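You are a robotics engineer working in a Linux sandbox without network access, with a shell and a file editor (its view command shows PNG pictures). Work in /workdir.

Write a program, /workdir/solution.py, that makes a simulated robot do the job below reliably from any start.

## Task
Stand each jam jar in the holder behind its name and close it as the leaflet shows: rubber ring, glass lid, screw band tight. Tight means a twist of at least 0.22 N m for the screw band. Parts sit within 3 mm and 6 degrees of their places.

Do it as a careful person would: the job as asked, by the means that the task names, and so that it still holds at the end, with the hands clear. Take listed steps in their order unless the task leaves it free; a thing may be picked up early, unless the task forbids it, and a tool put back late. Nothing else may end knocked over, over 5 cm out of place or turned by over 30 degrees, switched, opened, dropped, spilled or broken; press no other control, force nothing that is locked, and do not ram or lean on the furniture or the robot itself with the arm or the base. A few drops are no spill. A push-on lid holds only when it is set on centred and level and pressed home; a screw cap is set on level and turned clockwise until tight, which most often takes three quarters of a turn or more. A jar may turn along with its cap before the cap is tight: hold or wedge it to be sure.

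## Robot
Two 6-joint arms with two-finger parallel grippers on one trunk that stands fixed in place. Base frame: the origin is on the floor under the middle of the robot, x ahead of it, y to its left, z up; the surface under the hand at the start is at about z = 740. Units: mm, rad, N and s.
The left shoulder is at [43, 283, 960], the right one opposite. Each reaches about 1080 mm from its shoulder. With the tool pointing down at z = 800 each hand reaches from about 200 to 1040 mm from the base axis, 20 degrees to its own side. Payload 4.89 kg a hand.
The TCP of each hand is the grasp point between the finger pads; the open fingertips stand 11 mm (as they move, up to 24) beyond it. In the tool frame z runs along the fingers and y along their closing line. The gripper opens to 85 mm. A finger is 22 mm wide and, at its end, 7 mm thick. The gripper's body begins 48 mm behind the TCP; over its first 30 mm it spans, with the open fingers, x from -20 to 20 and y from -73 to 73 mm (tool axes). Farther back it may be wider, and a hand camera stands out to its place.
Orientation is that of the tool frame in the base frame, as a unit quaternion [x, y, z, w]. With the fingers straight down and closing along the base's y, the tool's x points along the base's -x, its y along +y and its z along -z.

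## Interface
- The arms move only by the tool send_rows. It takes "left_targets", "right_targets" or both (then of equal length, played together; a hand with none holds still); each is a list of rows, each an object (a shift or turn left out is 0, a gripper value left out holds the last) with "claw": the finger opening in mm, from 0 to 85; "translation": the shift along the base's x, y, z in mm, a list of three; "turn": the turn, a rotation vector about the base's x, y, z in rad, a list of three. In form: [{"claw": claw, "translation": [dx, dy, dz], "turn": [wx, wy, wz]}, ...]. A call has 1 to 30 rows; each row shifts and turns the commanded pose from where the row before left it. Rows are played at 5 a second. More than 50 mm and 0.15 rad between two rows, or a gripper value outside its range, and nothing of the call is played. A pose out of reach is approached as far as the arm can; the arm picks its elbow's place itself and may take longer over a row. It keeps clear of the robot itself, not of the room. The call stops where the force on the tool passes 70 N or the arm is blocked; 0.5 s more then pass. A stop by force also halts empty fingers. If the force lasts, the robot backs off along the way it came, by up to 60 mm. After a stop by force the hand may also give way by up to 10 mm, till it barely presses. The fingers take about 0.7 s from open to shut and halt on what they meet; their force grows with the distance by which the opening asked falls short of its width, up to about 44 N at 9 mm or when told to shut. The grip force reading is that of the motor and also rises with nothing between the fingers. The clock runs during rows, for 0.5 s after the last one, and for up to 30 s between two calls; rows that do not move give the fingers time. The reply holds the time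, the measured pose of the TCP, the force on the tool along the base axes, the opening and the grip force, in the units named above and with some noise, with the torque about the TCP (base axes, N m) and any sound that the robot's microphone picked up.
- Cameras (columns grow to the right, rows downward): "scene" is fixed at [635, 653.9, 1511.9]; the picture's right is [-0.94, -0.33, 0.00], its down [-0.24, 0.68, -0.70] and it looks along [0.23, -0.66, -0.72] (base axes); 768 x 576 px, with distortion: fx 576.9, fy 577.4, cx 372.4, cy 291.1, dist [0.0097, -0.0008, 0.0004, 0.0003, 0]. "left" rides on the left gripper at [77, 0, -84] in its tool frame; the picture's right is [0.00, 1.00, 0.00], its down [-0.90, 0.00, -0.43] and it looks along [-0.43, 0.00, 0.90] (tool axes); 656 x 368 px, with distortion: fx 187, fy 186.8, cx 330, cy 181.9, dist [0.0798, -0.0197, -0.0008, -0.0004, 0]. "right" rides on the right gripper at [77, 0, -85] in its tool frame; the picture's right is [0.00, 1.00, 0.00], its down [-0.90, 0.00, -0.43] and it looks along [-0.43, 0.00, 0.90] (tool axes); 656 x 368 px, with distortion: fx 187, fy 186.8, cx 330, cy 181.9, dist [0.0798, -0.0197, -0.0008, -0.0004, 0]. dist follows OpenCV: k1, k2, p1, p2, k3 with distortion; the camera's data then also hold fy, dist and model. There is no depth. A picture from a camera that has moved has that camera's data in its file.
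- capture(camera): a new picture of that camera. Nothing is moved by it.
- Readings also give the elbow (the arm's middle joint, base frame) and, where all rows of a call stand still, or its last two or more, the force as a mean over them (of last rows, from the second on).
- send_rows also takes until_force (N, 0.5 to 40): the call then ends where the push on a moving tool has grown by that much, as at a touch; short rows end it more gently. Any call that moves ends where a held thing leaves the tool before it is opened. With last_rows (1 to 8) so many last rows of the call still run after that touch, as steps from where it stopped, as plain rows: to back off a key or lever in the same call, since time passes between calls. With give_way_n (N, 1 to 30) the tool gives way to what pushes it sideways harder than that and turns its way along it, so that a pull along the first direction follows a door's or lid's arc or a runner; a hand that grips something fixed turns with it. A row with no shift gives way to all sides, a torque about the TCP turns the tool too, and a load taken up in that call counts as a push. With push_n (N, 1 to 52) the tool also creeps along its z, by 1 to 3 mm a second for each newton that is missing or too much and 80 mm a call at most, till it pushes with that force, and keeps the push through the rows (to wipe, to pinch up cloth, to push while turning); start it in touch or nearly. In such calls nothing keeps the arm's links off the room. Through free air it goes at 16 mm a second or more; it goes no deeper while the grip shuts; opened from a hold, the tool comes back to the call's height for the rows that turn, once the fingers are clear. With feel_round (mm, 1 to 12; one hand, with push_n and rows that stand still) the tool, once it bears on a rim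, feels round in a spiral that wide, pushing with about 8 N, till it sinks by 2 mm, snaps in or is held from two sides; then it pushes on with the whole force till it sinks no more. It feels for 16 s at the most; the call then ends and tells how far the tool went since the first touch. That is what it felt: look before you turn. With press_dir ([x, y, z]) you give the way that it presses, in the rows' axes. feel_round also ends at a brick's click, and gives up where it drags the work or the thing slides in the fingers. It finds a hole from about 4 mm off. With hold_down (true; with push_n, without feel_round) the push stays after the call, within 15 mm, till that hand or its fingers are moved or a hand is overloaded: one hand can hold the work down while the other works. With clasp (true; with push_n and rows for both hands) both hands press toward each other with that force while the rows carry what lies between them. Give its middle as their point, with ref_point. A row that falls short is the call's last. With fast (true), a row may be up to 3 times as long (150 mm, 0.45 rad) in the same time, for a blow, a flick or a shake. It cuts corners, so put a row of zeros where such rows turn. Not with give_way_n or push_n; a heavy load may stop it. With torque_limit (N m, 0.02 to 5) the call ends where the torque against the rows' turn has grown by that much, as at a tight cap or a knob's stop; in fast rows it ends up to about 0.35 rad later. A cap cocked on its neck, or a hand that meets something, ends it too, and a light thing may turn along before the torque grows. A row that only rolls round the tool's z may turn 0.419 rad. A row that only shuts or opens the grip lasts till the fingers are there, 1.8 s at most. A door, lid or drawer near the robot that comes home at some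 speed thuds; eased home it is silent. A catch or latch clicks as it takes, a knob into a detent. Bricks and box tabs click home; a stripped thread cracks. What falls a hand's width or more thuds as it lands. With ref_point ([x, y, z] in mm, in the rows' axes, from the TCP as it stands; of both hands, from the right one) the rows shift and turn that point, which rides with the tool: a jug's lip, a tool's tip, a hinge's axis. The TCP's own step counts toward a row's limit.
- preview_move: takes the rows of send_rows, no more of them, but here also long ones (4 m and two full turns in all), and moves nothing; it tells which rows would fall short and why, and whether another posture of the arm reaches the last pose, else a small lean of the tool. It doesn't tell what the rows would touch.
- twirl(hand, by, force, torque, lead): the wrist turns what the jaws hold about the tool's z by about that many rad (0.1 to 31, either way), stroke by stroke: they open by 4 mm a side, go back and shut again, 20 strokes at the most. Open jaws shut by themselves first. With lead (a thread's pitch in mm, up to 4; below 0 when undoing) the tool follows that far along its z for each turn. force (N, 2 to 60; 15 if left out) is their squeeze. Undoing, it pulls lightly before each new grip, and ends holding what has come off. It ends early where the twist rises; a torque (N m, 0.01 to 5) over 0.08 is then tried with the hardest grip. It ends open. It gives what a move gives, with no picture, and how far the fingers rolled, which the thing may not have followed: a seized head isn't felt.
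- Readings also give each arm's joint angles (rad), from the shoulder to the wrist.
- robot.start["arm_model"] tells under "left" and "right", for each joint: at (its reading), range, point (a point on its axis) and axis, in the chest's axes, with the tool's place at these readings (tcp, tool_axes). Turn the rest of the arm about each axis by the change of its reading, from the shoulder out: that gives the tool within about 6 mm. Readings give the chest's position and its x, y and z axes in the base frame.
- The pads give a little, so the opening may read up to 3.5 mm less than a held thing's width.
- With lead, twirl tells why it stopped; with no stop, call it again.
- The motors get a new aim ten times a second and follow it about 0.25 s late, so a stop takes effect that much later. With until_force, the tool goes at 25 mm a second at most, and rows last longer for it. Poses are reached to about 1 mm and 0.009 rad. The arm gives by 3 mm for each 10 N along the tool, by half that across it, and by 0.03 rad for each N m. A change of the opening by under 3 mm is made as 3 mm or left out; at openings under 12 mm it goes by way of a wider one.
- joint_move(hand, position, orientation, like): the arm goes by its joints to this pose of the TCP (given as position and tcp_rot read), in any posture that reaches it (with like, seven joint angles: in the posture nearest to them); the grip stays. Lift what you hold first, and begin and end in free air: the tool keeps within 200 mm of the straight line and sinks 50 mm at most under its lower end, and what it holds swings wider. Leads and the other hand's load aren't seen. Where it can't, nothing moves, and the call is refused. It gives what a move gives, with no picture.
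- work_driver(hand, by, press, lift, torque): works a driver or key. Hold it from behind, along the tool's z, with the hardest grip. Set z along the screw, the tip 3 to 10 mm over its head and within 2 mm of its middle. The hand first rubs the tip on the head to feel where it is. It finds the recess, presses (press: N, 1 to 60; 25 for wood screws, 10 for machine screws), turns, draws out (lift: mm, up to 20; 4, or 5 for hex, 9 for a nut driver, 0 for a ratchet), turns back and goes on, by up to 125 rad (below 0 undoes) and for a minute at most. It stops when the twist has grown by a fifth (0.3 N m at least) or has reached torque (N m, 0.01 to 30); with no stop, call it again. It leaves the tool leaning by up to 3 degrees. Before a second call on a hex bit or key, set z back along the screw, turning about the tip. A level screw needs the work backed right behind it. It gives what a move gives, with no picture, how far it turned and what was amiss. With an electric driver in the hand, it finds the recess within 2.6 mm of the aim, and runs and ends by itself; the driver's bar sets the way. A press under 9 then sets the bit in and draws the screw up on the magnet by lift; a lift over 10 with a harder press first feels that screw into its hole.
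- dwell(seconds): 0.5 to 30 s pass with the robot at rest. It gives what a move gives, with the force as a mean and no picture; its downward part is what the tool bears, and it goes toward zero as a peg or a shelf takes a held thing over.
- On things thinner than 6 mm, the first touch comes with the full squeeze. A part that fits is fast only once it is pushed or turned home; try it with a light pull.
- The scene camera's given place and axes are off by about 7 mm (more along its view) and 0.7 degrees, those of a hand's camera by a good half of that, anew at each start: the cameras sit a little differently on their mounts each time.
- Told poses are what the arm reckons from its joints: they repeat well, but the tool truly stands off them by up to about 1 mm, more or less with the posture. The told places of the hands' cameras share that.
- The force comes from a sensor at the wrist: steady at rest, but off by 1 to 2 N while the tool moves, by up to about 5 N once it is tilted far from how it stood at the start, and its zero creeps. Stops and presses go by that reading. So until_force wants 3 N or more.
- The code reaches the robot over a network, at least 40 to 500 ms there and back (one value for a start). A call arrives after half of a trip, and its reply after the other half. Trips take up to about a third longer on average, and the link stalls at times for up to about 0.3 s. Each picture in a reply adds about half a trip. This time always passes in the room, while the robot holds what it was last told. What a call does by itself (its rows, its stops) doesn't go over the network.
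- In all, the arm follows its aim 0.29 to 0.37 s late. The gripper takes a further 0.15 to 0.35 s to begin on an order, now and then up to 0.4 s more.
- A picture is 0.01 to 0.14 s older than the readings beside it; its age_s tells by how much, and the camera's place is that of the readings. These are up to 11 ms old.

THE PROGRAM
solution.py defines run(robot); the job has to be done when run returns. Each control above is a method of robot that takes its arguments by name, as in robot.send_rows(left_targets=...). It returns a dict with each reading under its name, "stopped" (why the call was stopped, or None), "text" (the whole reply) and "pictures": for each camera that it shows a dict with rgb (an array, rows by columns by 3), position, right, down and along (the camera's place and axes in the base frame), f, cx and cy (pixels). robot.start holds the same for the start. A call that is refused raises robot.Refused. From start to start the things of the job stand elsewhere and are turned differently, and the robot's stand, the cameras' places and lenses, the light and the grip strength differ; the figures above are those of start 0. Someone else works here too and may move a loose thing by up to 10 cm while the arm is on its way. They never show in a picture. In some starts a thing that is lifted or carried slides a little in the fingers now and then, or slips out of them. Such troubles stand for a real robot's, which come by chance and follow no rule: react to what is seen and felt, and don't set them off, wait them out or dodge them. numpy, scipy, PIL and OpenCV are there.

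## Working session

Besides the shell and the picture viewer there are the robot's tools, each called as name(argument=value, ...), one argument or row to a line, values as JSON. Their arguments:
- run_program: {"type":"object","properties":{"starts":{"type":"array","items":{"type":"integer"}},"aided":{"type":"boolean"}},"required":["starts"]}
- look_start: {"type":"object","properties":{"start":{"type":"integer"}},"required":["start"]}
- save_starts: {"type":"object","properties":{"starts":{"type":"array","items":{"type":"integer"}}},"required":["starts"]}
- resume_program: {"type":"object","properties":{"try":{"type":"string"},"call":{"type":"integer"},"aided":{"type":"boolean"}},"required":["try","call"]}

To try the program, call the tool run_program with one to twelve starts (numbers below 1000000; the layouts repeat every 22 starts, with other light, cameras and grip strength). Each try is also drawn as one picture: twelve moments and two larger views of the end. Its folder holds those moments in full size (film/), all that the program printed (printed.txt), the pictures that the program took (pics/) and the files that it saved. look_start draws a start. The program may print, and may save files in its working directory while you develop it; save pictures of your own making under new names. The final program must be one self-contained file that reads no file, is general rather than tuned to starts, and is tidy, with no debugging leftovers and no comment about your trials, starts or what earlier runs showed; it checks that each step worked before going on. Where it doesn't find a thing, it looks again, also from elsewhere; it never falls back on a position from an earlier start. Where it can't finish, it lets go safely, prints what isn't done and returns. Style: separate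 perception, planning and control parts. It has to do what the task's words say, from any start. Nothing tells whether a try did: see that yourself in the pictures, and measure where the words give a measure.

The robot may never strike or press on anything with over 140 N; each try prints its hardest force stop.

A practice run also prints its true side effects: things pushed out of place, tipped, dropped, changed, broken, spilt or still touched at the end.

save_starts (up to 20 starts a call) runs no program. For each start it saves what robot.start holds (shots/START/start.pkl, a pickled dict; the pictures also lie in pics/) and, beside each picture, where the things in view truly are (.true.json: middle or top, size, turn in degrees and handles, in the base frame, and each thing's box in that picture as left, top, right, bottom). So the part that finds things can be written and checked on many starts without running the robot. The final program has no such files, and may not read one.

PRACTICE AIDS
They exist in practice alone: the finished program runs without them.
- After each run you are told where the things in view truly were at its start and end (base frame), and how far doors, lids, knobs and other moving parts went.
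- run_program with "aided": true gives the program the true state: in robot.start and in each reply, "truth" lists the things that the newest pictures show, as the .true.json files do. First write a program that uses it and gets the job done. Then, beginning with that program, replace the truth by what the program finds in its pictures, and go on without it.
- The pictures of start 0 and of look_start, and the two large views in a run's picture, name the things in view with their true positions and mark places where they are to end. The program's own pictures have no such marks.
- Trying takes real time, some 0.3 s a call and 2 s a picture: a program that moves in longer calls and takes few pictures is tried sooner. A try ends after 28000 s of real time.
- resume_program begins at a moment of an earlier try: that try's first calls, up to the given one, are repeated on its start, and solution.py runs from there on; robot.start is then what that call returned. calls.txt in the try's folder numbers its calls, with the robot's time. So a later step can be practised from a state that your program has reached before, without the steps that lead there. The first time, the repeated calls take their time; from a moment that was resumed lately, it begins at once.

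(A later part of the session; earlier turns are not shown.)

```bash
cd /workdir && wc -l src/*.py && cat build.sh && ls runs | tail -8
```

```text
   46 src/00_head.py
  252 src/10_camera.py
  105 src/20_holder.py
  146 src/30_parts.py
   99 src/40_held.py
  151 src/50_plan.py
  175 src/60_arm.py
  424 src/70_job.py
 1398 total
#!/bin/bash
# build.sh [extra files]: concatenates src and extras into solution.py
cd /workdir; cat src/*.py "$@" > solution.py; python3 -c "import ast;ast.parse(open('solution.py').read())"
021_start1
022_start1
023_start1
024_start1
025_start0
025_start13
025_start2
026_start1
```

```bash
cd /workdir && cat src/00_head.py src/10_camera.py src/20_holder.py
```

```text
"""Stand four jam jars in their holder and close each with its ring, lid and band.

The holder is drawn towards the robot, where both hands reach all pockets from straight above,
is filled in the leaflet's order, and is pushed back to its place.
Lengths are in mm, angles in rad, forces in N, all in the robot's base frame.
"""
import itertools
import math
from collections import Counter
from dataclasses import dataclass
from functools import cached_property

import cv2
import numpy as np
from scipy.optimize import least_squares, linear_sum_assignment
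from scipy.spatial.transform import Rotation

# The table and the set
TABLE = 740.0
WORK_AREA = ((570, -660), (1130, 660))
MAT_TOP, MAT_SIZE = TABLE + 12, (185.5, 309.5)
HOLDER_TOP, HOLDER_SIZE, HOLDER_CORNER = TABLE + 30, (180.0, 170.0), 16.0
POCKETS = ((-30.0, -41.0), (-30.0, 41.0), (50.0, -41.0), (50.0, 41.0))
POCKET_WIDTH = 49.4
LABEL_SIZE, LABEL_OFFSET = (16.7, 62.0), 39.0
JAR_WIDTH, JAM_LEVEL, JAR_LIP = 48.0, 52.4, 62.3
BAND_TOP = 825.0
FLAVOURS = {"apricot": (0.51, -0.63), "strawberry": (0.75, -0.06),  # logs of red and blue over green
            "gooseberry": (-0.10, -0.63), "plum": (0.25, 0.13)}
GLASS = (-0.09, -0.11)
RING_WALL = 7.0         # between the fingers, with one of them inside the ring

# The robot
SIDES = {"left": 1, "right": -1}
SHOULDER = (60.0, 420.0, 960.0)
ARM_SPAN, ARM_OFFSET, WRIST_LINK, HAND_LENGTH = 809.0, 134.0, 100.0, 242.0
FINGER_WIDTH, CAMERA_OFFSET, FULLY_OPEN = 22.0, 77.0, 85.0

# The way of working
WORK_X = 685.0          # where the holder's middle stands while it is filled
CLEAR = BAND_TOP + 12   # nothing on the table reaches this height
STROKE = 2.0            # the wrist turns this far either way
TWIST = 0.35            # N m to which a band is tightened
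TRIES = 6


# ================================================================ perception

def fingertip(opening):
    """How far the fingertips stand beyond the TCP at this opening."""
    return math.sqrt(57.0 ** 2 - (opening / 2 - 5.5) ** 2) - 32.6


def resample(image, pixels):
    flat = np.asarray(pixels, np.float32).reshape(-1, pixels.shape[-2], 2)
    out = cv2.remap(image, flat[..., 0], flat[..., 1], cv2.INTER_CUBIC, borderMode=cv2.BORDER_REPLICATE)
    return out.reshape(pixels.shape[:-1] + image.shape[2:])


class View:
    """A picture with its camera's pose. A hand camera is placed from the tool's pose and its mount."""

    def __init__(self, picture, tool=None, mount=None):
        self.tool = tool
        self.rgb = picture["rgb"].astype(np.float32)
        self.focal = np.array([picture["f"], picture.get("fy", picture["f"])])
        self.middle = np.array([picture["cx"], picture["cy"]])
        self.dist = picture.get("dist", np.zeros(5))
        self.told = np.array([picture[k] for k in ("right", "down", "along")], float).T
        self.axes, self.origin = self.told, np.array(picture["position"], float)
        if tool is not None:
            given = np.r_[np.zeros(3), (self.origin - tool.position) @ self.told]
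            self.seat(given if mount is None else mount)

    def seat(self, mount):
        """Apply a mount: the camera's turn and its place from the TCP, both in its told axes."""
        self.mount = np.array(mount)
        self.axes = self.told @ Rotation.from_rotvec(mount[:3]).as_matrix()
        self.origin = self.tool.position + self.told @ mount[3:]

    def project(self, points):
        q = (np.asarray(points, float) - self.origin) @ self.axes
        depth = np.maximum(q[..., 2], 1e-3)
        x, y = q[..., 0] / depth, q[..., 1] / depth
        r2 = np.minimum(x * x + y * y, 3.5)
        k1, k2, p1, p2, k3 = self.dist
        g = 1 + r2 * (k1 + r2 * (k2 + r2 * k3))
        lens = np.stack([x * g + 2 * p1 * x * y + p2 * (r2 + 2 * x * x),
                         y * g + p1 * (r2 + 2 * y * y) + 2 * p2 * x * y], -1)
        return np.clip(lens * self.focal + self.middle, -1e4, 1e4)

    def sample(self, pixels):
        return np.clip(resample(self.rgb, pixels), 0, 255)

    @cached_property
    def edges(self):
        return np.dstack(edge_field(self.rgb, 1.0, 0.4))

    def colours(self, points):
        return self.sample(self.project(points))

    def sees(self, points):
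        """Which points lie inside the picture and are not behind the gripper."""
        uv = self.project(points)
        rows, cols = self.rgb.shape[:2]
        seen = (uv > 4).all(-1) & (uv[..., 0] < cols - 5) & (uv[..., 1] < rows - 5)
        if self.tool is None:
            return seen
        eye = self.tool.local(self.origin)
        ray = self.tool.local(points) - eye
        half, tip = self.tool.opening / 2, fingertip(self.tool.opening)
        for plane in (12.0, 0.0, -12.0):
            along = (plane - eye[0]) / np.minimum(ray[..., 0], -1e-6)
            side, back = np.abs(eye[1] + along * ray[..., 1]), tip - eye[2] - along * ray[..., 2]
            inner = half - 2 - np.maximum(back - 36, 0) * max(half - 10, 0) / 34
            outer = np.where(back > 33, 85, half + 11 + 0.3 * back)
            seen &= ~((along < 1) & (((back > -2.5) & (side > inner) & (side < outer)) | (back > 68)))
        return seen

    def plan(self, low, high, height, step):
        """The level plane at this height as a map (rows along x), its points and its valid part."""
        x, y = np.meshgrid(np.arange(low[0], high[0], step), np.arange(low[1], high[1], step),
                           indexing="ij")
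        points = np.stack([x, y, np.full(x.shape, float(height))], -1)
        return self.colours(points), points, self.sees(points)


class Tool:
    """Pose and opening of a gripper."""

    def __init__(self, position, rotation, opening):
        self.position, self.rotation, self.opening = np.array(position, float), rotation, opening

    def local(self, points):
        return (np.asarray(points, float) - self.position) @ self.rotation.as_matrix()

    def world(self, points):
        return np.asarray(points, float) @ self.rotation.as_matrix().T + self.position


def turned(points, yaw):
    """Points turned about the vertical."""
    c, s = math.cos(yaw), math.sin(yaw)
    return np.asarray(points, float) @ np.array([[c, s, 0], [-s, c, 0], [0, 0, 1]])


def up(height):
    return np.array([0.0, 0.0, height])


def distance(a, b):
    """Distance as seen from above."""
    return math.hypot(a[0] - b[0], a[1] - b[1])


def wrap(angle, period=2 * math.pi):
    return (angle + period / 2) % period - period / 2


class Outline:
    """Edges of a thing: points, tangents, and the side (1 left, -1 right, 0 either) that is bright."""

    def __init__(self, points, tangents, bright=0):
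        self.points, self.tangents = np.asarray(points, float), np.asarray(tangents, float)
        self.bright = np.zeros(len(self.points)) + bright

    def __add__(self, other):
        return Outline(np.vstack([self.points, other.points]),
                       np.vstack([self.tangents, other.tangents]), np.r_[self.bright, other.bright])

    def only(self, keep):
        return Outline(self.points[keep], self.tangents[keep], self.bright[keep])

    def at(self, position, yaw=0.0):
        return Outline(turned(self.points, yaw) + position, turned(self.tangents, yaw), self.bright)

    def pitched(self, angle):
        turn = Rotation.from_euler("y", angle)
        return Outline(turn.apply(self.points), turn.apply(self.tangents), self.bright)

    @staticmethod
    def circle(radius, height=0.0, bright=0):
        a = np.linspace(0, 2 * math.pi, int(4 * radius), endpoint=False)
        return Outline(np.c_[radius * np.cos(a), radius * np.sin(a), 0 * a + height],
                       np.c_[-np.sin(a), np.cos(a), 0 * a], bright)

    @staticmethod
    def line(start, end):
        start, end = np.array(start, float), np.array(end, float)
        length = np.linalg.norm(end - start)
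        points = np.linspace(start, end, int(length / 1.5) + 1)
        return Outline(points, np.tile((end - start) / length, (len(points), 1)))

    @staticmethod
    def rectangle(middle, size, corner, bright=0, height=0.0):
        points, tangents = [], []
        for k in range(4):
            out, run = size[k % 2] / 2, size[1 - k % 2] / 2 - corner
            along = np.linspace(-run, run, int(run) + 1)
            side = np.c_[0 * along + out, along, 0 * along + height]
            points.append(turned(side, k * math.pi / 2) + [middle[0], middle[1], 0])
            tangents.append(turned(np.tile([0, 1, 0], (len(along), 1)), k * math.pi / 2))
        return Outline(np.vstack(points), np.vstack(tangents), bright)


def trace(view, outline, reach):
    """Look across each outline point, so many pixels either way, for the picture's edge.

    Returns the edge pixels, the unit normals in the picture, and weights (0 where none is found).
    """
    uv = view.project(outline.points)
    along = view.project(outline.points + 0.5 * outline.tangents) - uv
    along /= np.linalg.norm(along, axis=1, keepdims=True) + 1e-9
    normal = np.c_[along[:, 1], -along[:, 0]]
    steps = np.arange(-reach - 1, reach + 1.01, 0.25)
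    line = uv[:, None] + steps[None, :, None] * normal[:, None]
    profile = sum(view.sample(line + k * along[:, None]) for k in (-1, 0, 1)) / 3
    slope = profile[:, 6:] - profile[:, :-6]
    size = np.linalg.norm(slope, axis=2)
    size[(slope.sum(2) * outline.bright[:, None]) < 0] = 0
    steps = steps[3:-3]
    peak = (size[:, 1:-1] >= size[:, :-2]) & (size[:, 1:-1] > size[:, 2:])
    best = 1 + np.argmax(peak * size[:, 1:-1] * np.exp(-(steps[1:-1] / (1.2 * reach)) ** 2), axis=1)
    index = np.arange(len(uv))
    before, top, after = (size[index, best + k] for k in (-1, 0, 1))
    shift = steps[best] + 0.125 * (before - after) / np.minimum(before - 2 * top + after, -1e-6)
    contrast = top / (profile.mean((1, 2)) + 30)
    found = peak[index, best - 1] & (contrast > 0.06) & view.sees(outline.points)
    weight = np.sqrt(np.minimum(contrast / 0.4, 1)) * found
    return uv + np.where(found, shift, 0)[:, None] * normal, normal, weight


def misfit(view, points, edges):
    pixels, normal, weight = edges
    return ((view.project(points) - pixels) * normal).sum(1) * weight


def fit(view, shape, pose, reaches=(4, 2, 1.5)):
    """Refine pose so that the outline shape(pose) lies on the picture's edges.

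    Returns the pose and the share of the outline's points that have an edge on them.
    """
    pose = np.array(pose, float)
    for reach in reaches:
        edges = trace(view, shape(pose), reach)
        if np.count_nonzero(edges[2]) < 12:
            return pose, 0.0
        step = least_squares(lambda d: np.r_[misfit(view, shape(pose + d).points, edges), 0.02 * d],
                             np.zeros(len(pose)), loss="cauchy", f_scale=reach / 4, max_nfev=15)
        pose = pose + step.x
    points = shape(pose).points
    close = (edges[2] > 0) & (np.abs(misfit(view, points, edges)) < 0.7 * edges[2])
    return pose, close.sum() / max(view.sees(points).sum(), 0.5 * len(points))


def edge_field(image, valid, blur=0.7):
    """Direction of the edges in a map, as a doubled angle, with a length of at most 1."""
    smooth = cv2.GaussianBlur(image, (0, 0), blur)
    gx, gy = np.gradient(smooth, axis=0), np.gradient(smooth, axis=1)
    floor = (0.05 * (smooth.mean(2) + 30)) ** 2
    scale = valid / ((gx * gx + gy * gy).sum(2) + floor)
    return [cv2.GaussianBlur((part.sum(2) * scale).astype(np.float32), (0, 0), blur)
            for part in (gx * gx - gy * gy, 2 * gx * gy)]


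def match(field, outline, step):
    """For each cell of a map, how well a level outline laid there agrees with the edges."""
    cells = np.round(outline.points[:, :2] / step).astype(int)
    half = np.abs(cells).max()
    tx, ty = outline.tangents[:, 0], outline.tangents[:, 1]
    score = 0
    for part, value in zip(field, (ty * ty - tx * tx, -2 * tx * ty)):
        kernel = np.zeros((2 * half + 1, 2 * half + 1), np.float32)
        np.add.at(kernel, tuple((cells + half).T), value / len(cells))
        score = score + cv2.filter2D(part, -1, kernel, borderType=cv2.BORDER_CONSTANT)
    return score


def agreement(view, outline, shifts=np.zeros((1, 3))):
    """For each of these small shifts, how well the outline agrees with the picture's edges."""
    outline = outline.only(view.sees(outline.points))
    if len(outline.points) < 12:
        return np.zeros(len(shifts))
    du, dv = (view.project(outline.points + 0.5 * outline.tangents) - view.project(outline.points)).T
    wanted = np.c_[du * du - dv * dv, -2 * du * dv] / (du * du + dv * dv + 1e-9)[:, None]
    return (resample(view.edges, view.project(outline.points + shifts[:, None])) * wanted).sum(2).mean(1)


def grid(xs=(0,), ys=(0,), zs=(0,)):
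    return np.stack(np.meshgrid(xs, ys, zs), -1).reshape(-1, 3).astype(float)


def peaks(score, points, least, apart):
    """The points at which a score map peaks, best first."""
    top = (score >= cv2.dilate(score, np.ones((apart, apart), np.uint8))) & (score > least)
    return points[top][np.argsort(-score[top])]


@dataclass
class Holder:
    """Pose of the holder: its x axis runs from the front row of pockets to the back row."""
    x: float
    y: float
    yaw: float

    def point(self, ahead, left, height=HOLDER_TOP):
        return turned([ahead, left, height], self.yaw) + [self.x, self.y, 0]

    def pocket(self, index, height=HOLDER_TOP):
        return self.point(*POCKETS[index], height)


def holder_outline(filled=()):
    """Name labels and the rims of the empty pockets."""
    outline = Outline.rectangle((0, 0), HOLDER_SIZE, HOLDER_CORNER)
    for index, (ahead, left) in enumerate(POCKETS):
        outline += Outline.rectangle((ahead - LABEL_OFFSET, left), LABEL_SIZE, 2, -1)
        if index not in filled:
            outline += Outline.rectangle((ahead, left), (POCKET_WIDTH, POCKET_WIDTH), 2, -1)
    return outline


def holder_shape(view, holder, filled):
    """The holder's outline, less what its jars hide, as a function of (x, y, 100 * yaw[, rise])."""
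    outline = holder_outline(filled)
    placed = outline.at([holder.x, holder.y, HOLDER_TOP], holder.yaw).points
    clear = np.ones(len(placed), bool)
    for index in filled:
        for height in np.linspace(HOLDER_TOP, BAND_TOP + 4, 6):
            part = (height - HOLDER_TOP) / (view.origin[2] - HOLDER_TOP)
            ray = turned(placed + part * (view.origin - placed) - holder.pocket(index), -holder.yaw)
            clear &= np.abs(ray[:, :2]).max(1) > JAR_WIDTH / 2 + 3
    outline = outline.only(clear)
    return lambda pose: outline.at([pose[0], pose[1], HOLDER_TOP + sum(pose[3:])], pose[2] / 100)


def refine_holder(view, holder, filled, rough=False):
    """A rough fit also frees the height, which takes up most of a camera's mount error."""
    start = [holder.x, holder.y, 100 * holder.yaw] + [0.0] * rough
    pose, share = fit(view, holder_shape(view, holder, filled), start,
                      (5, 4, 2, 1.5) if rough else (3, 2, 1.5))
    return Holder(pose[0], pose[1], pose[2] / 100), share


def find_holder(view, filled=()):
    """The holder anywhere in the picture, or None."""
    step = 2.5
    image, points, valid = view.plan(*WORK_AREA, HOLDER_TOP, step)
    field, outline, found = edge_field(image, valid), holder_outline(filled), []
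    for yaw in np.radians(np.arange(-75, 76, 3)):
        score = match(field, outline.at([0, 0, 0], yaw), step)
        found += [(score.max(), Holder(*points.reshape(-1, 3)[score.argmax(), :2], yaw))]
    found.sort(key=lambda item: -item[0])
    holder, share = max((refine_holder(view, guess, filled, True) for _, guess in found[:3]),
                        key=lambda item: item[1])
    return holder if share > 0.5 else None


def calibrate(views, holders, filled=()):
    """The mount error of a hand camera, from pictures of the holder at several turns of the wrist.

    Returns it with the holder's pose and the worst share of matching edges among the pictures.
    """
    shapes = [holder_shape(view, holder, filled) for view, holder in zip(views, holders)]
    poses = [fit(view, shape, [h.x, h.y, 100 * h.yaw, 0], (5, 4, 2))[0]
             for view, shape, h in zip(views, shapes, holders)]
    prior, scale = views[0].mount, np.r_[np.full(3, 0.01), np.ones(3)]

    def residuals(state, traced):
        for view in views:
            view.seat(prior + state[3:] * scale)
        return [misfit(view, shape(state[:3]).points, edges)
                for view, shape, edges in zip(views, shapes, traced)]

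    state = np.r_[np.mean(poses, 0)[:3], np.zeros(6)]
    for reach in (2.5, 2, 1.5):
        traced = [trace(view, shape(pose), reach) for view, shape, pose in zip(views, shapes, poses)]
        state = least_squares(lambda s: np.concatenate(residuals(s, traced) + [0.05 * s[3:]]), state,
                              loss="soft_l1" if reach > 2 else "cauchy", f_scale=reach / 4).x
        errors = residuals(state, traced)
        poses = [state[:3]] * len(views)
    share = min(np.mean(np.abs(error[edges[2] > 0]) < 0.7) if edges[2].any() else 0.0
                for error, edges in zip(errors, traced))
    return views[0].mount, Holder(state[0], state[1], state[2] / 100), share


def find_mat(view, sign):
    """Place and turn (x, y, yaw) of the parts' mat on this side, or None."""
    step = 4.0
    image, points, valid = view.plan(*WORK_AREA, MAT_TOP, step)
    field, top = edge_field(image, valid), Outline.rectangle((0, 0), MAT_SIZE, 10, -1)
    beside = sign * points[..., 1] > 100
    score, yaw = max(((match(field, top.at([0, 0, 0], yaw), step) * beside, yaw)
                      for yaw in np.radians(np.arange(-30, 31, 2))), key=lambda item: item[0].max())
    middle = points.reshape(-1, 3)[score.argmax()]
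    sight = turned(view.origin - middle, -yaw) - top.points
    near = np.cross(sight, top.tangents)[:, 2] > 0
    outline = top.only(~near) + top.only(near).at(up(TABLE - MAT_TOP))
    pose, share = fit(view, lambda p: outline.at([p[0], p[1], MAT_TOP + p[3]], p[2] / 100),
                      [middle[0], middle[1], 100 * yaw, 0], (8, 5, 3, 2))
    return np.array([pose[0], pose[1], pose[2] / 100]) if share > 0.45 else None
```

```bash
cd /workdir && cat src/30_parts.py src/40_held.py
```

```text
@dataclass(frozen=True)
class Kind:
    """A kind of part. Heights count from its underside (a lid's: of its disc)."""
    name: str
    side: str       # the hand on whose side it is laid out
    radius: float   # of its top face
    hole: float
    height: float   # of its top face
    width: float    # between the fingers
    pinch: float    # height of the fingertips when they take it
    rests: tuple    # heights on which it may lie, the usual one first
    seat: float     # height at which it belongs in the holder


JAR = Kind("jar", "left", 21.4, 13.6, 60.0, 48.0, 27.0, (MAT_TOP, TABLE), MAT_TOP)
RING = Kind("rubber ring", "left", 21.2, 16.35, 4.0, 42.2, -5.0,
            (MAT_TOP + 8, MAT_TOP, TABLE, HOLDER_TOP), JAR.seat + 60)
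LID = Kind("glass lid", "right", 21.1, 0.0, 7.5, 42.2, 1.5,
           (MAT_TOP, MAT_TOP + 6, TABLE + 6, HOLDER_TOP + 6), JAR.seat + 64)
BAND = Kind("screw band", "right", 23.9, 14.6, 20.7, 49.5, 5.0, (MAT_TOP, TABLE, HOLDER_TOP), JAR.seat + 53)
KINDS = (JAR, RING, LID, BAND)


@dataclass
class Part:
    kind: Kind
    position: np.ndarray
    share: float = 1.0
    yaw: float = 0.0


@dataclass
class Hold:
    """A part in the fingers: its underside from the TCP, and the hand's lean with which it is level."""
    kind: Kind
    offset: np.ndarray
    lean: float
    width: float


def facing(eye, radius, height):
    """The near and the far arc of a circle, as seen from the eye."""
    circle = Outline.circle(radius, height)
    near = circle.points[:, :2] @ eye[:2] > radius ** 2
    return circle.only(near), circle.only(~near)


def floor_arc(eye, radius, low, high):
    """What shows of a hole's lower edge through its upper one."""
    circle = Outline.circle(radius, low)
    through = circle.points + (eye - circle.points) * (high - low) / (eye[2] - low)
    return circle.only(np.hypot(through[:, 0], through[:, 1]) < radius)


def mouth_outline(eye):
    """The edge of the jam in a jar, and the mouth's lip where it shows apart from that or hides it."""
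    lip = Outline.circle(JAR.hole, JAR_LIP)
    behind = lip.points + (lip.points - eye) * (JAR_LIP - JAM_LEVEL) / (eye[2] - JAR_LIP)
    gap = np.hypot(behind[:, 0], behind[:, 1]) - JAR.hole
    return floor_arc(eye, JAR.hole, JAM_LEVEL, JAR_LIP) + lip.only((gap < 0) | (gap > 2.5))


def top_face(kind):
    outline = Outline.circle(kind.radius, kind.height)
    return outline + Outline.circle(kind.hole, kind.height) if kind.hole else outline


def part_outline(kind, eye, held=False):
    """The edges that a part shows to an eye, whose place is given from the part's underside."""
    if kind is JAR:
        return Outline.circle(kind.radius, kind.height) + mouth_outline(eye) + facing(eye, 20.6, 48)[0]
    if not held:
        return top_face(kind)
    outline = facing(eye, kind.radius, kind.height)[1] + facing(eye, kind.width / 2, 0)[0]
    if kind.hole:
        low = 0 if kind is RING else kind.height - 8
        outline += facing(eye, kind.hole, kind.height)[0] + floor_arc(eye, kind.hole, low, kind.height)
    return outline


def ring_colour(view, position, radius, height):
    return np.median(view.colours(Outline.circle(radius, height).points + position), axis=0) + 1


def looks_like(view, kind, position):
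    """Whether the colours of the top face and of its middle are those of this kind."""
    red, green, blue = face = ring_colour(view, position, 19.0, kind.height)
    core = ring_colour(view, position, 6.0, kind.height - 4)
    glare = face.min() > 215
    if kind is RING:
        return red > 1.35 * green and core[0] < 1.25 * core[1]
    if kind is BAND:
        return (glare or blue < 0.8 * green < 0.92 * red < 1.5 * green) and core.sum() < 0.75 * face.sum()
    glass = glare or (red < 1.08 * green and blue > 0.75 * green)
    plain = np.ptp(core / face) < 0.22 * np.max(core / face) and core.sum() > 0.8 * face.sum()
    return glass and (plain or kind is JAR)


def measure(view, kind, position, spread):
    """The part that lies within about spread of this position, at the same height."""
    outline = part_outline(kind, view.origin - position).at(position)
    steps = np.linspace(-spread, spread, 15)
    shifts = grid(steps, steps)
    start = shifts[agreement(view, outline, shifts).argmax()]
    shift, share = fit(view, lambda pose: outline.at([*pose, 0]), start[:2], (2, 1.5))
    return Part(kind, position + [*shift, 0], share)


def find_parts(view, kind, rests):
    """All parts of this kind that the picture shows on these heights, the clearest first."""
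    step, found = 1.5, []
    low = np.maximum(WORK_AREA[0], view.origin[:2] - [200, 300])
    high = np.minimum(WORK_AREA[1], view.origin[:2] + [300, 300])
    for rest in rests:
        image, points, valid = view.plan(low, high, rest + kind.height, step)
        score = match(edge_field(image, valid), top_face(kind), step)
        for peak in peaks(score, points, 0.2, 15)[:10]:
            part = measure(view, kind, peak - up(kind.height), 6 if kind is JAR else 2)
            if part.share > (0.55 if kind is JAR else 0.7) and looks_like(view, kind, part.position):
                found.append(part)
    found.sort(key=lambda part: -part.share - 0.15 * (part.position[2] == kind.rests[0]))
    return [part for index, part in enumerate(found)
            if all(distance(part.position, other.position) > 30 for other in found[:index])]


def jar_body(eye):
    """The level edges on the faces that a square jar turns to the eye, and its upright outer edges."""
    lines = []
    for quarter in range(4):
        yaw = quarter * math.pi / 2
        ahead, beside = turned(eye, -yaw)[:2]
        if ahead > 34:
            lines += [Outline.line((24, -16, z), (24, 16, z)).at([0, 0, 0], yaw) for z in (3.5, 9, 20, 39.5)]
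        else:
            lines.append(Outline.line((23, -16, 44), (23, 16, 44)).at([0, 0, 0], yaw))
    return sum(lines[1:], lines[0])


def jar_yaw(view, position):
    """The turn of a standing jar, up to quarter turns."""
    yaws = np.radians(np.arange(-45, 45, 2.0))
    scores = [agreement(view, jar_body(turned(view.origin - position, -yaw)).at(position, yaw),
                        grid((-0.7, 0, 0.7))).max() for yaw in yaws]
    return float(yaws[np.argmax(scores)])


def measure_closely(view, part):
    """A part's place and what it rests on, from a picture taken just above it; None if it has gone."""
    kind, options = part.kind, []
    for rest in kind.rests:
        sight = part.position + up(kind.height) - view.origin
        guess = part.position + sight * (rest - part.position[2]) / sight[2]
        options.append(measure(view, kind, guess, 6))
    best = max(options, key=lambda option: option.share)
    outline = part_outline(kind, view.origin - best.position)
    free, _ = fit(view, outline.at, best.position, (2, 1.5))
    part = min(options, key=lambda option: abs(option.position[2] - free[2])
               - 2 * (option.position[2] == kind.rests[0]))
    if part.share < 0.6 or not looks_like(view, kind, part.position):
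        return None
    if kind is JAR:
        part.yaw = jar_yaw(view, part.position)
    return part


def measure_hold(view, hold):
    """How the part sits in the fingers now, or None if the picture does not show it there."""
    yaw, tcp = yaw_of(view.tool.rotation), view.tool.position
    outline = part_outline(hold.kind, turned(view.origin - tcp, -yaw) - hold.offset, True)

    def shape(pose):
        return outline.pitched(math.radians(sum(pose[3:]))).at(hold.offset + pose[:3]).at(tcp, yaw)

    shifts = grid(np.arange(-9.0, 9.1), (0,), np.arange(-10.0, 3.1))
    starts = []
    for pitch in (0, -6, 6, -12, 12, -20, 20):
        score = agreement(view, shape([0, 0, 0, pitch]), turned(shifts, yaw))
        starts.append((score.max(), [*shifts[score.argmax()], pitch]))
    pose, share = max((fit(view, shape, start, (3, 2, 1.5)) for start in (np.zeros(3), starts[0][1][:3])),
                      key=lambda item: item[1] - 0.01 * np.linalg.norm(item[0]))
    tilted, tilted_share = fit(view, shape, max(starts, key=lambda item: item[0])[1], (2, 1.5))
    if abs(tilted[3]) > 3 and tilted_share > share + 0.05:
        pose, share = tilted, tilted_share
    if share < (0.8 if hold.kind is LID else 0.6):
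        return None
    pitch = math.radians(sum(pose[3:]))
    offset = Rotation.from_euler("y", -pitch).apply(hold.offset + pose[:3])
    return Hold(hold.kind, offset, hold.lean + pitch, hold.width)


def tint(colours):
    red, green, blue = np.median(np.reshape(colours, (-1, 3)), axis=0) + 4
    return np.log([red / green, blue / green])


def read_names(view, holder):
    """The flavour that each pocket's label stands for, by the labels' colours."""
    patch = grid((-7, -6, 6, 7), np.arange(-28.0, 29.0))
    tints = [tint(view.colours(turned(patch, holder.yaw) + holder.point(ahead - LABEL_OFFSET, left)))
             for ahead, left in POCKETS]
    cost = [[np.sum((seen - known) ** 2) for known in FLAVOURS.values()] for seen in tints]
    return [list(FLAVOURS)[index] for index in linear_sum_assignment(cost)[1]]


def read_jar(view, hold):
    """The flavour of the jar in the fingers, and whether its label faces the camera."""
    def front(heights):
        points = grid((-JAR_WIDTH / 2,), np.arange(-13.0, 13.5), heights) + hold.offset
        return view.colours(turned(points, yaw_of(view.tool.rotation)) + view.tool.position)

    jam, label = front(np.arange(42.0, 46.5)), front(np.arange(23.0, 37.0))
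    flavour = min(FLAVOURS, key=lambda name: np.linalg.norm(tint(jam) - FLAVOURS[name]))
    return flavour, bool(np.percentile(label[:, 2], 70) > 1.7 * np.median(jam[:, 2]) + 10)


def find_mouth(view, position):
    """The jar whose open mouth is near this position, whether or not it has its ring."""
    outline = mouth_outline(view.origin - position)
    shifts = grid(np.arange(-3, 3.1, 0.5), np.arange(-3, 3.1, 0.5))
    start = shifts[agreement(view, outline.at(position), shifts).argmax()]
    shift, share = fit(view, lambda pose: outline.at(position + [*pose, 0]), start[:2], (2, 1.5))
    return Part(JAR, position + [*shift, 0], share)


def has_ring(view, jar):
    """Whether rubber shows on this jar's rim. A rim that is white with glare tells nothing against it."""
    colours = view.colours(Outline.circle(19.0, JAR.height + RING.height).points + jar.position) + 4
    return np.percentile(colours[:, 0] / colours[:, 1], 88) > 1.3 or np.median(colours.min(1)) > 220


def find_top(view, middle, kind, flavour):
    """The topmost part in a pocket: of this kind, or one below if that has gone. None if none is seen."""
    core = tint(view.colours(Outline.circle(6.0).points + [*middle, RING.seat]))
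    if kind in (LID, BAND) and np.linalg.norm(core - GLASS) < np.linalg.norm(core - FLAVOURS[flavour]):
        top = measure(view, kind, np.r_[middle, kind.seat], 3)
    else:
        top = find_mouth(view, np.r_[middle, JAR.seat])
        if kind is not JAR and has_ring(view, top):
            top.kind = RING
    return top if top.share > 0.5 and distance(top.position, middle) < 4 else None


def pocket_is_empty(view, holder, index):
    rim = Outline.rectangle((0, 0), (POCKET_WIDTH, POCKET_WIDTH), 2, -1).at(holder.pocket(index), holder.yaw)
    return fit(view, lambda shift: rim.at([*shift, 0]), (0, 0), (2, 1.5))[1] > 0.7
```

```bash
cd /workdir && cat src/50_plan.py src/60_arm.py
```

```text
# ================================================================== planning

def hand_rotation(yaw=0.0, lean=0.0):
    """Fingers down and closing along y, leaned outwards about that line, then turned by yaw."""
    return Rotation.from_euler("ZY", [yaw, math.pi - lean])


def yaw_of(rotation):
    closing = rotation.apply([0, 1, 0])
    return math.atan2(-closing[0], closing[1])


def straight_rows(shift, start, end, step):
    """Rows for a straight move that starts and ends softly and never winds the wrist past its back."""
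    yaws = yaw_of(start), yaw_of(end)
    first, last = (Rotation.from_euler("z", -yaw) * r for yaw, r in zip(yaws, (start, end)))
    tilt, sweep = (last * first.inv()).as_rotvec(), yaws[1] - yaws[0]
    count = math.ceil(max(np.linalg.norm(shift) / step, (np.linalg.norm(tilt) + abs(sweep)) / 0.14, 1))
    marks = np.r_[0, (np.arange(count) + 0.5) / count, 1] if count > 1 else np.array([0.0, 1.0])
    poses = [Rotation.from_euler("z", yaws[0] + mark * sweep) * Rotation.from_rotvec(mark * tilt) * first
             for mark in marks]
    return [{"translation": (shift * part).tolist(), "turn": (after * before.inv()).as_rotvec().tolist()}
            for part, before, after in zip(np.diff(marks), poses, poses[1:])]


def in_reach(side, position, rotation):
    """Whether the arm gets there with its elbow still a little bent."""
    sign = SIDES[side]
    z = rotation.apply([0, 0, 1])
    wrist = np.asarray(position) - HAND_LENGTH * z - [SHOULDER[0], sign * SHOULDER[1], SHOULDER[2]]
    swing = math.atan2(wrist[1], wrist[0]) + sign * math.asin(ARM_OFFSET / math.hypot(*wrist[:2]))
    across = np.array([-math.sin(swing), math.cos(swing), 0])
    link = np.cross(z, across)
    span = wrist - WRIST_LINK * link / np.linalg.norm(link)
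    return np.linalg.norm(span - across * (span @ across)) < ARM_SPAN


def least_lean(side, positions, yaw=0.0, most=40):
    """The smallest lean with which all these positions are in reach, or None."""
    for degrees in range(most + 1):
        rotation = hand_rotation(yaw, math.radians(degrees))
        if all(in_reach(side, position, rotation) for position in positions):
            return math.radians(degrees)
    return None


def tip_drop(opening, lean=0.0):
    """How far the lowest corner of a finger lies below the TCP."""
    return fingertip(opening) * math.cos(lean) + FINGER_WIDTH / 2 * abs(math.sin(lean))


def reachable(side, position, rotation):
    """This position, or the nearest one towards the shoulder that the arm reaches."""
    position = np.array(position, float)
    inwards = np.array([SHOULDER[0], SIDES[side] * SHOULDER[1], position[2]]) - position
    while not in_reach(side, position, rotation):
        position += 0.005 * inwards
    return position


def box_distance(points, size, corner=0.0):
    """Distance of points from a rounded rectangle about the origin, below 0 inside it."""
    beyond = np.abs(np.asarray(points)[..., :2]) - (np.array(size) / 2 - corner)
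    return np.linalg.norm(np.maximum(beyond, 0), axis=-1) + np.minimum(beyond.max(-1), 0) - corner


@dataclass
class Grasp:
    position: np.ndarray
    yaw: float
    lean: float
    opening: float
    width: float
    merit: float


def plan_grasps(side, part, neighbours):
    """The ways to take a part, best first: within reach, upright, with room for the fingers.

    A ring that lies flat leaves no room for the fingers to reach below it, and is taken by its wall.
    """
    kind, grasps, usual = part.kind, [], part.position[2] == part.kind.rests[0]
    yaws = part.yaw + np.radians([0, 90, -90] if kind is JAR else range(-90, 91, 15))
    tips = part.position[2] + (kind.pinch if usual else max(kind.pinch, 0.3))
    if kind is RING and not usual:
        width, ways = RING_WALL, [(-kind.hole, 24), (kind.hole, 24)]
    else:
        width, ways = kind.width, [(0, kind.width + 14), (0, kind.width + 8)]
    for yaw, (aside, opening) in itertools.product(yaws[np.abs(yaws) < STROKE + 0.3], ways):
        tcp = np.r_[part.position[:2], tips + fingertip(width)] + turned([0, aside, 0], yaw)
        lean = least_lean(side, [tcp, tcp + up(CLEAR - min(tips, part.position[2]))], yaw, 25)
        if lean is None:
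            continue
        room = min([box_distance(turned(other.position - tcp, -yaw), (FINGER_WIDTH, opening + 22))
                    - 0.55 * other.kind.width for other in neighbours], default=99)
        tcp[2] = tips + tip_drop(width, lean)
        tcp -= turned([(tcp[2] - part.position[2] - kind.height * 0.6) * math.tan(lean), 0, 0], yaw)
        merit = min(room, 8) + 0.3 * (opening - width) - 20 * lean - abs(yaw)
        grasps.append(Grasp(tcp, yaw, lean, opening, width, merit))
    return sorted(grasps, key=lambda grasp: -grasp.merit)


def slide_clearance(start, end, mats):
    """The least gap between the holder and the mats on a straight slide between poses (x, y, yaw)."""
    corners = grid((-0.5, 0.5), (-0.5, 0.5))
    rounded = corners * [HOLDER_SIZE[0] - 2 * HOLDER_CORNER, HOLDER_SIZE[1] - 2 * HOLDER_CORNER, 0]
    gap = 99.0
    for (x, y, yaw), (mat_x, mat_y, mat_yaw) in itertools.product(np.linspace(start, end, 16), mats):
        apart = np.array([x - mat_x, y - mat_y, 0])
        own = box_distance(turned(turned(rounded, yaw) + apart, -mat_yaw), MAT_SIZE, 8) - HOLDER_CORNER
        other = box_distance(turned(turned(corners * [*MAT_SIZE, 0], mat_yaw) - apart, -yaw),
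                             HOLDER_SIZE, HOLDER_CORNER) + 3
        gap = min(gap, own.min(), other.min())
    return gap


def plan_draw(holder, mats):
    """Two poses by which the holder comes to the work place: a small step aside, then straight."""
    def merit(path):
        aside, end = path
        return min(slide_clearance(aside, end, mats), 9) - 0.04 * abs(end[1]) - 0.1 * abs(aside[1] - holder.y)

    return max(((np.array([holder.x, holder.y + step, holder.yaw]), np.array([WORK_X, y, holder.yaw]))
                for step in range(-12, 13, 3) for y in range(-60, 61, 15)), key=merit)


def plan_return(holder, home, mats):
    """The next push towards home: its direction against the holder's axis, and the pose it ends in."""
    here = np.array([holder.x, holder.y, holder.yaw])

    def push_from(start):
        options = []
        for short, step in itertools.product((0, 10, 20), range(-16, 17, 4)):
            end = np.array([home.x - short, home.y + step, holder.yaw + np.clip(home.yaw - holder.yaw, -0.5, 0.5)])
            heading = math.atan2(end[1] - start[1], max(end[0] - start[0], 1))
            slant = max(abs(heading - start[2]), abs(heading - end[2]))
            options.append((min(slide_clearance(start, end, mats), 8) - 0.15 * math.hypot(short, step)
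                            - 100 * max(slant - 0.25, 0), end))
        return max(options, key=lambda option: option[0])

    merit, end = push_from(here)
    if merit < 0:
        starts = [here + [0, step, 0] for step in range(-180, 181, 15) if step]
        starts = [start for start in starts if slide_clearance(here, start, mats) > 2]
        merits = [push_from(start)[0] - 0.01 * distance(start, here) for start in starts]
        if starts and max(merits) > merit + 3:
            start = starts[int(np.argmax(merits))]
            return math.copysign(math.pi / 2, start[1] - here[1]), start
    return 0.0, end


# =================================================================== control

class Setback(Exception):
    """A step did not work out; it may be tried again."""


class Arm:
    """One arm with its gripper and camera, moved by absolute poses."""

    def __init__(self, robot, side):
        self.robot, self.side, self.sign = robot, side, SIDES[side]
        self.mount = self.hold = None
        self.tare = 0.0     # the upward force that the wrist reads in free air
        self.read(robot.start)
        self.resync()

    def read(self, reply):
        self.position = np.array(reply[self.side + "_position"], float)
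        self.rotation = Rotation.from_quat(reply[self.side + "_tcp_rot"])
        self.opening = reply[self.side + "_grip_width"]
        self.squeeze = reply[self.side + "_finger_force"]
        self.support = reply[self.side + "_wrist_force"][2]

    def resync(self):
        self.aim, self.aim_rotation = self.position, self.rotation

    @property
    def yaw(self):
        return yaw_of(self.aim_rotation)

    @property
    def underside(self):
        """Where the held part is."""
        return self.position + turned(self.hold.offset, self.yaw)

    @property
    def overhang(self):
        """How far fingers and held part reach below the TCP."""
        return max(fingertip(self.opening) + 3, -self.hold.offset[2] if self.hold else 0)

    def play(self, rows, **options):
        """Send rows; returns why they were stopped, or None."""
        for first in range(0, len(rows), 30):
            try:
                reply = self.robot.send_rows(**{self.side + "_targets": rows[first:first + 30]}, **options)
            except self.robot.Refused as refusal:
                raise Setback(f"a move was refused ({refusal})") from None
            self.read(reply)
            if reply["stopped"]:
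                break
        return reply["stopped"]

    def travel(self, position=None, rotation=None, opening=None, step=45.0, **options):
        """Go in a straight line, starting and ending softly; returns why it was stopped, or None."""
        position = self.aim if position is None else np.array(position, float)
        rotation = self.aim_rotation if rotation is None else rotation
        rows = straight_rows(position - self.aim, self.aim_rotation, rotation, step)
        if opening is not None:
            rows[0]["claw"] = float(opening)
        stopped = self.play(rows + [{"translation": [0, 0, 0]}], **options)
        miss = (self.rotation * rotation.inv()).as_rotvec()
        if stopped or np.linalg.norm(self.position - position) > 3 or np.linalg.norm(miss) > 0.03:
            self.resync()
        else:
            self.aim = position + 0.3 * (self.position - position)
            self.aim_rotation = Rotation.from_rotvec(0.5 * miss) * rotation
        return stopped

    def move(self, position=None, rotation=None, opening=None, step=45.0):
        """A move through free air, which has to arrive."""
        goal = self.aim if position is None else position
        stopped = self.travel(position, rotation, opening, step)
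        if stopped and self.hold and self.still_holds():
            stopped = self.travel(goal, rotation, opening, step)
        if stopped or np.linalg.norm(self.position - goal) > 6:
            raise Setback(f"the {self.side} hand did not arrive ({stopped or 'it fell short'})")
        self.tare = self.support

    def rise(self):
        """Go straight up until all is clear below."""
        if self.position[2] < CLEAR + self.overhang - 5:
            self.move(np.r_[self.aim[:2], CLEAR + self.overhang], step=25.0)

    def go(self, position, rotation, opening=None):
        """Reach a pose over everything that stands on the table."""
        step = 30.0 if self.hold else 45.0
        self.rise()
        if position[2] < CLEAR + self.overhang - 12:
            self.move(np.r_[position[:2], CLEAR + self.overhang], rotation, opening, step)
            step = 20.0
        self.move(position, rotation, opening, step)

    def park(self):
        place = [560.0, self.sign * 400.0, 950.0]
        if distance(self.position, place) > 20:
            self.go(place, hand_rotation())

    def settle(self, position, rotation, tolerance=0.3, tries=8):
        """Repeat a short move until the hand's reading is sideways within the tolerance."""
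        for attempt in range(tries):
            self.move(position + up(0.5 * (attempt % 2)), rotation, step=12.0)
            askew = (self.rotation * rotation.inv()).magnitude()
            if distance(self.position, position) < tolerance * (1 + attempt / tries) and askew < 0.008:
                return

    def feel(self, position, force=5.0, step=5.0):
        """Move until something is touched; tells whether it was."""
        return bool(self.travel(position, step=step, until_force=force))

    def pushing(self, force):
        return {"push_n": max(force + self.tare, 1.0), "press_dir": [0, 0, -1]}

    def press(self, force, seconds=1.0, **options):
        """Creep straight down, pushing with this force at most."""
        self.play([{"translation": [0, 0, 0]}] * round(5 * seconds), **self.pushing(force), **options)
        self.resync()

    def sink(self, force, floor):
        """Creep down until the hand rests on something, or the TCP has passed the floor's height."""
        for _ in range(10):
            before = self.position[2]
            self.press(force, 1.2)
            if before - self.position[2] < 0.5 or self.position[2] < floor:
                return

    def screw(self, angle, push, twist):
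        """Turn what the fingers grip about its axis, pushing down; tells whether the twist stopped it."""
        count = math.ceil(abs(angle) / 0.135)
        rows = [{"turn": [0, 0, angle / count]}] * count
        axis = turned(self.hold.offset, self.yaw) if self.hold else np.zeros(3)
        stopped = self.play(rows, **self.pushing(push), torque_limit=twist, ref_point=axis.tolist())
        self.resync()
        return "torque" in (stopped or "")

    def grip(self, opening):
        self.play([{"claw": float(min(opening, FULLY_OPEN))}] * 2)

    def pinch_lightly(self, width):
        """Shut the fingers until they just touch, so that rubber keeps its shape."""
        aim = width - 0.4
        for _ in range(20):
            self.grip(aim)
            if 0.35 <= self.squeeze <= 1.15:
                return
            aim += -0.15 if self.squeeze < 0.35 else 0.15
            self.grip(width + 5)
        raise Setback("the fingers found no light grip")

    def release(self, width):
        self.hold = None
        self.grip(width + 11)

    def look(self):
        picture = self.robot.capture(camera=self.side)["pictures"][self.side]
        return View(picture, Tool(self.position, self.rotation, self.opening), self.mount)

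    def still_holds(self, view=None):
        """Whether the part is still in the fingers; notes how it sits there now."""
        if self.opening < self.hold.width - 4:
            return False
        seen = measure_hold(view or self.look(), self.hold)
        self.hold = seen or self.hold
        return seen is not None or self.hold.kind is not RING

    def check_hold(self, view=None):
        if not self.still_holds(view):
            raise Setback(f"a {self.hold.kind.name} slipped out of the fingers")

    def hover(self, underside, yaw):
        """Bring the held part level to this place, from above."""
        position, rotation = underside - turned(self.hold.offset, yaw), hand_rotation(yaw, self.hold.lean)
        self.move(np.r_[position[:2], max(self.aim[2], position[2])], rotation, step=30.0)
        self.settle(position, rotation)
```

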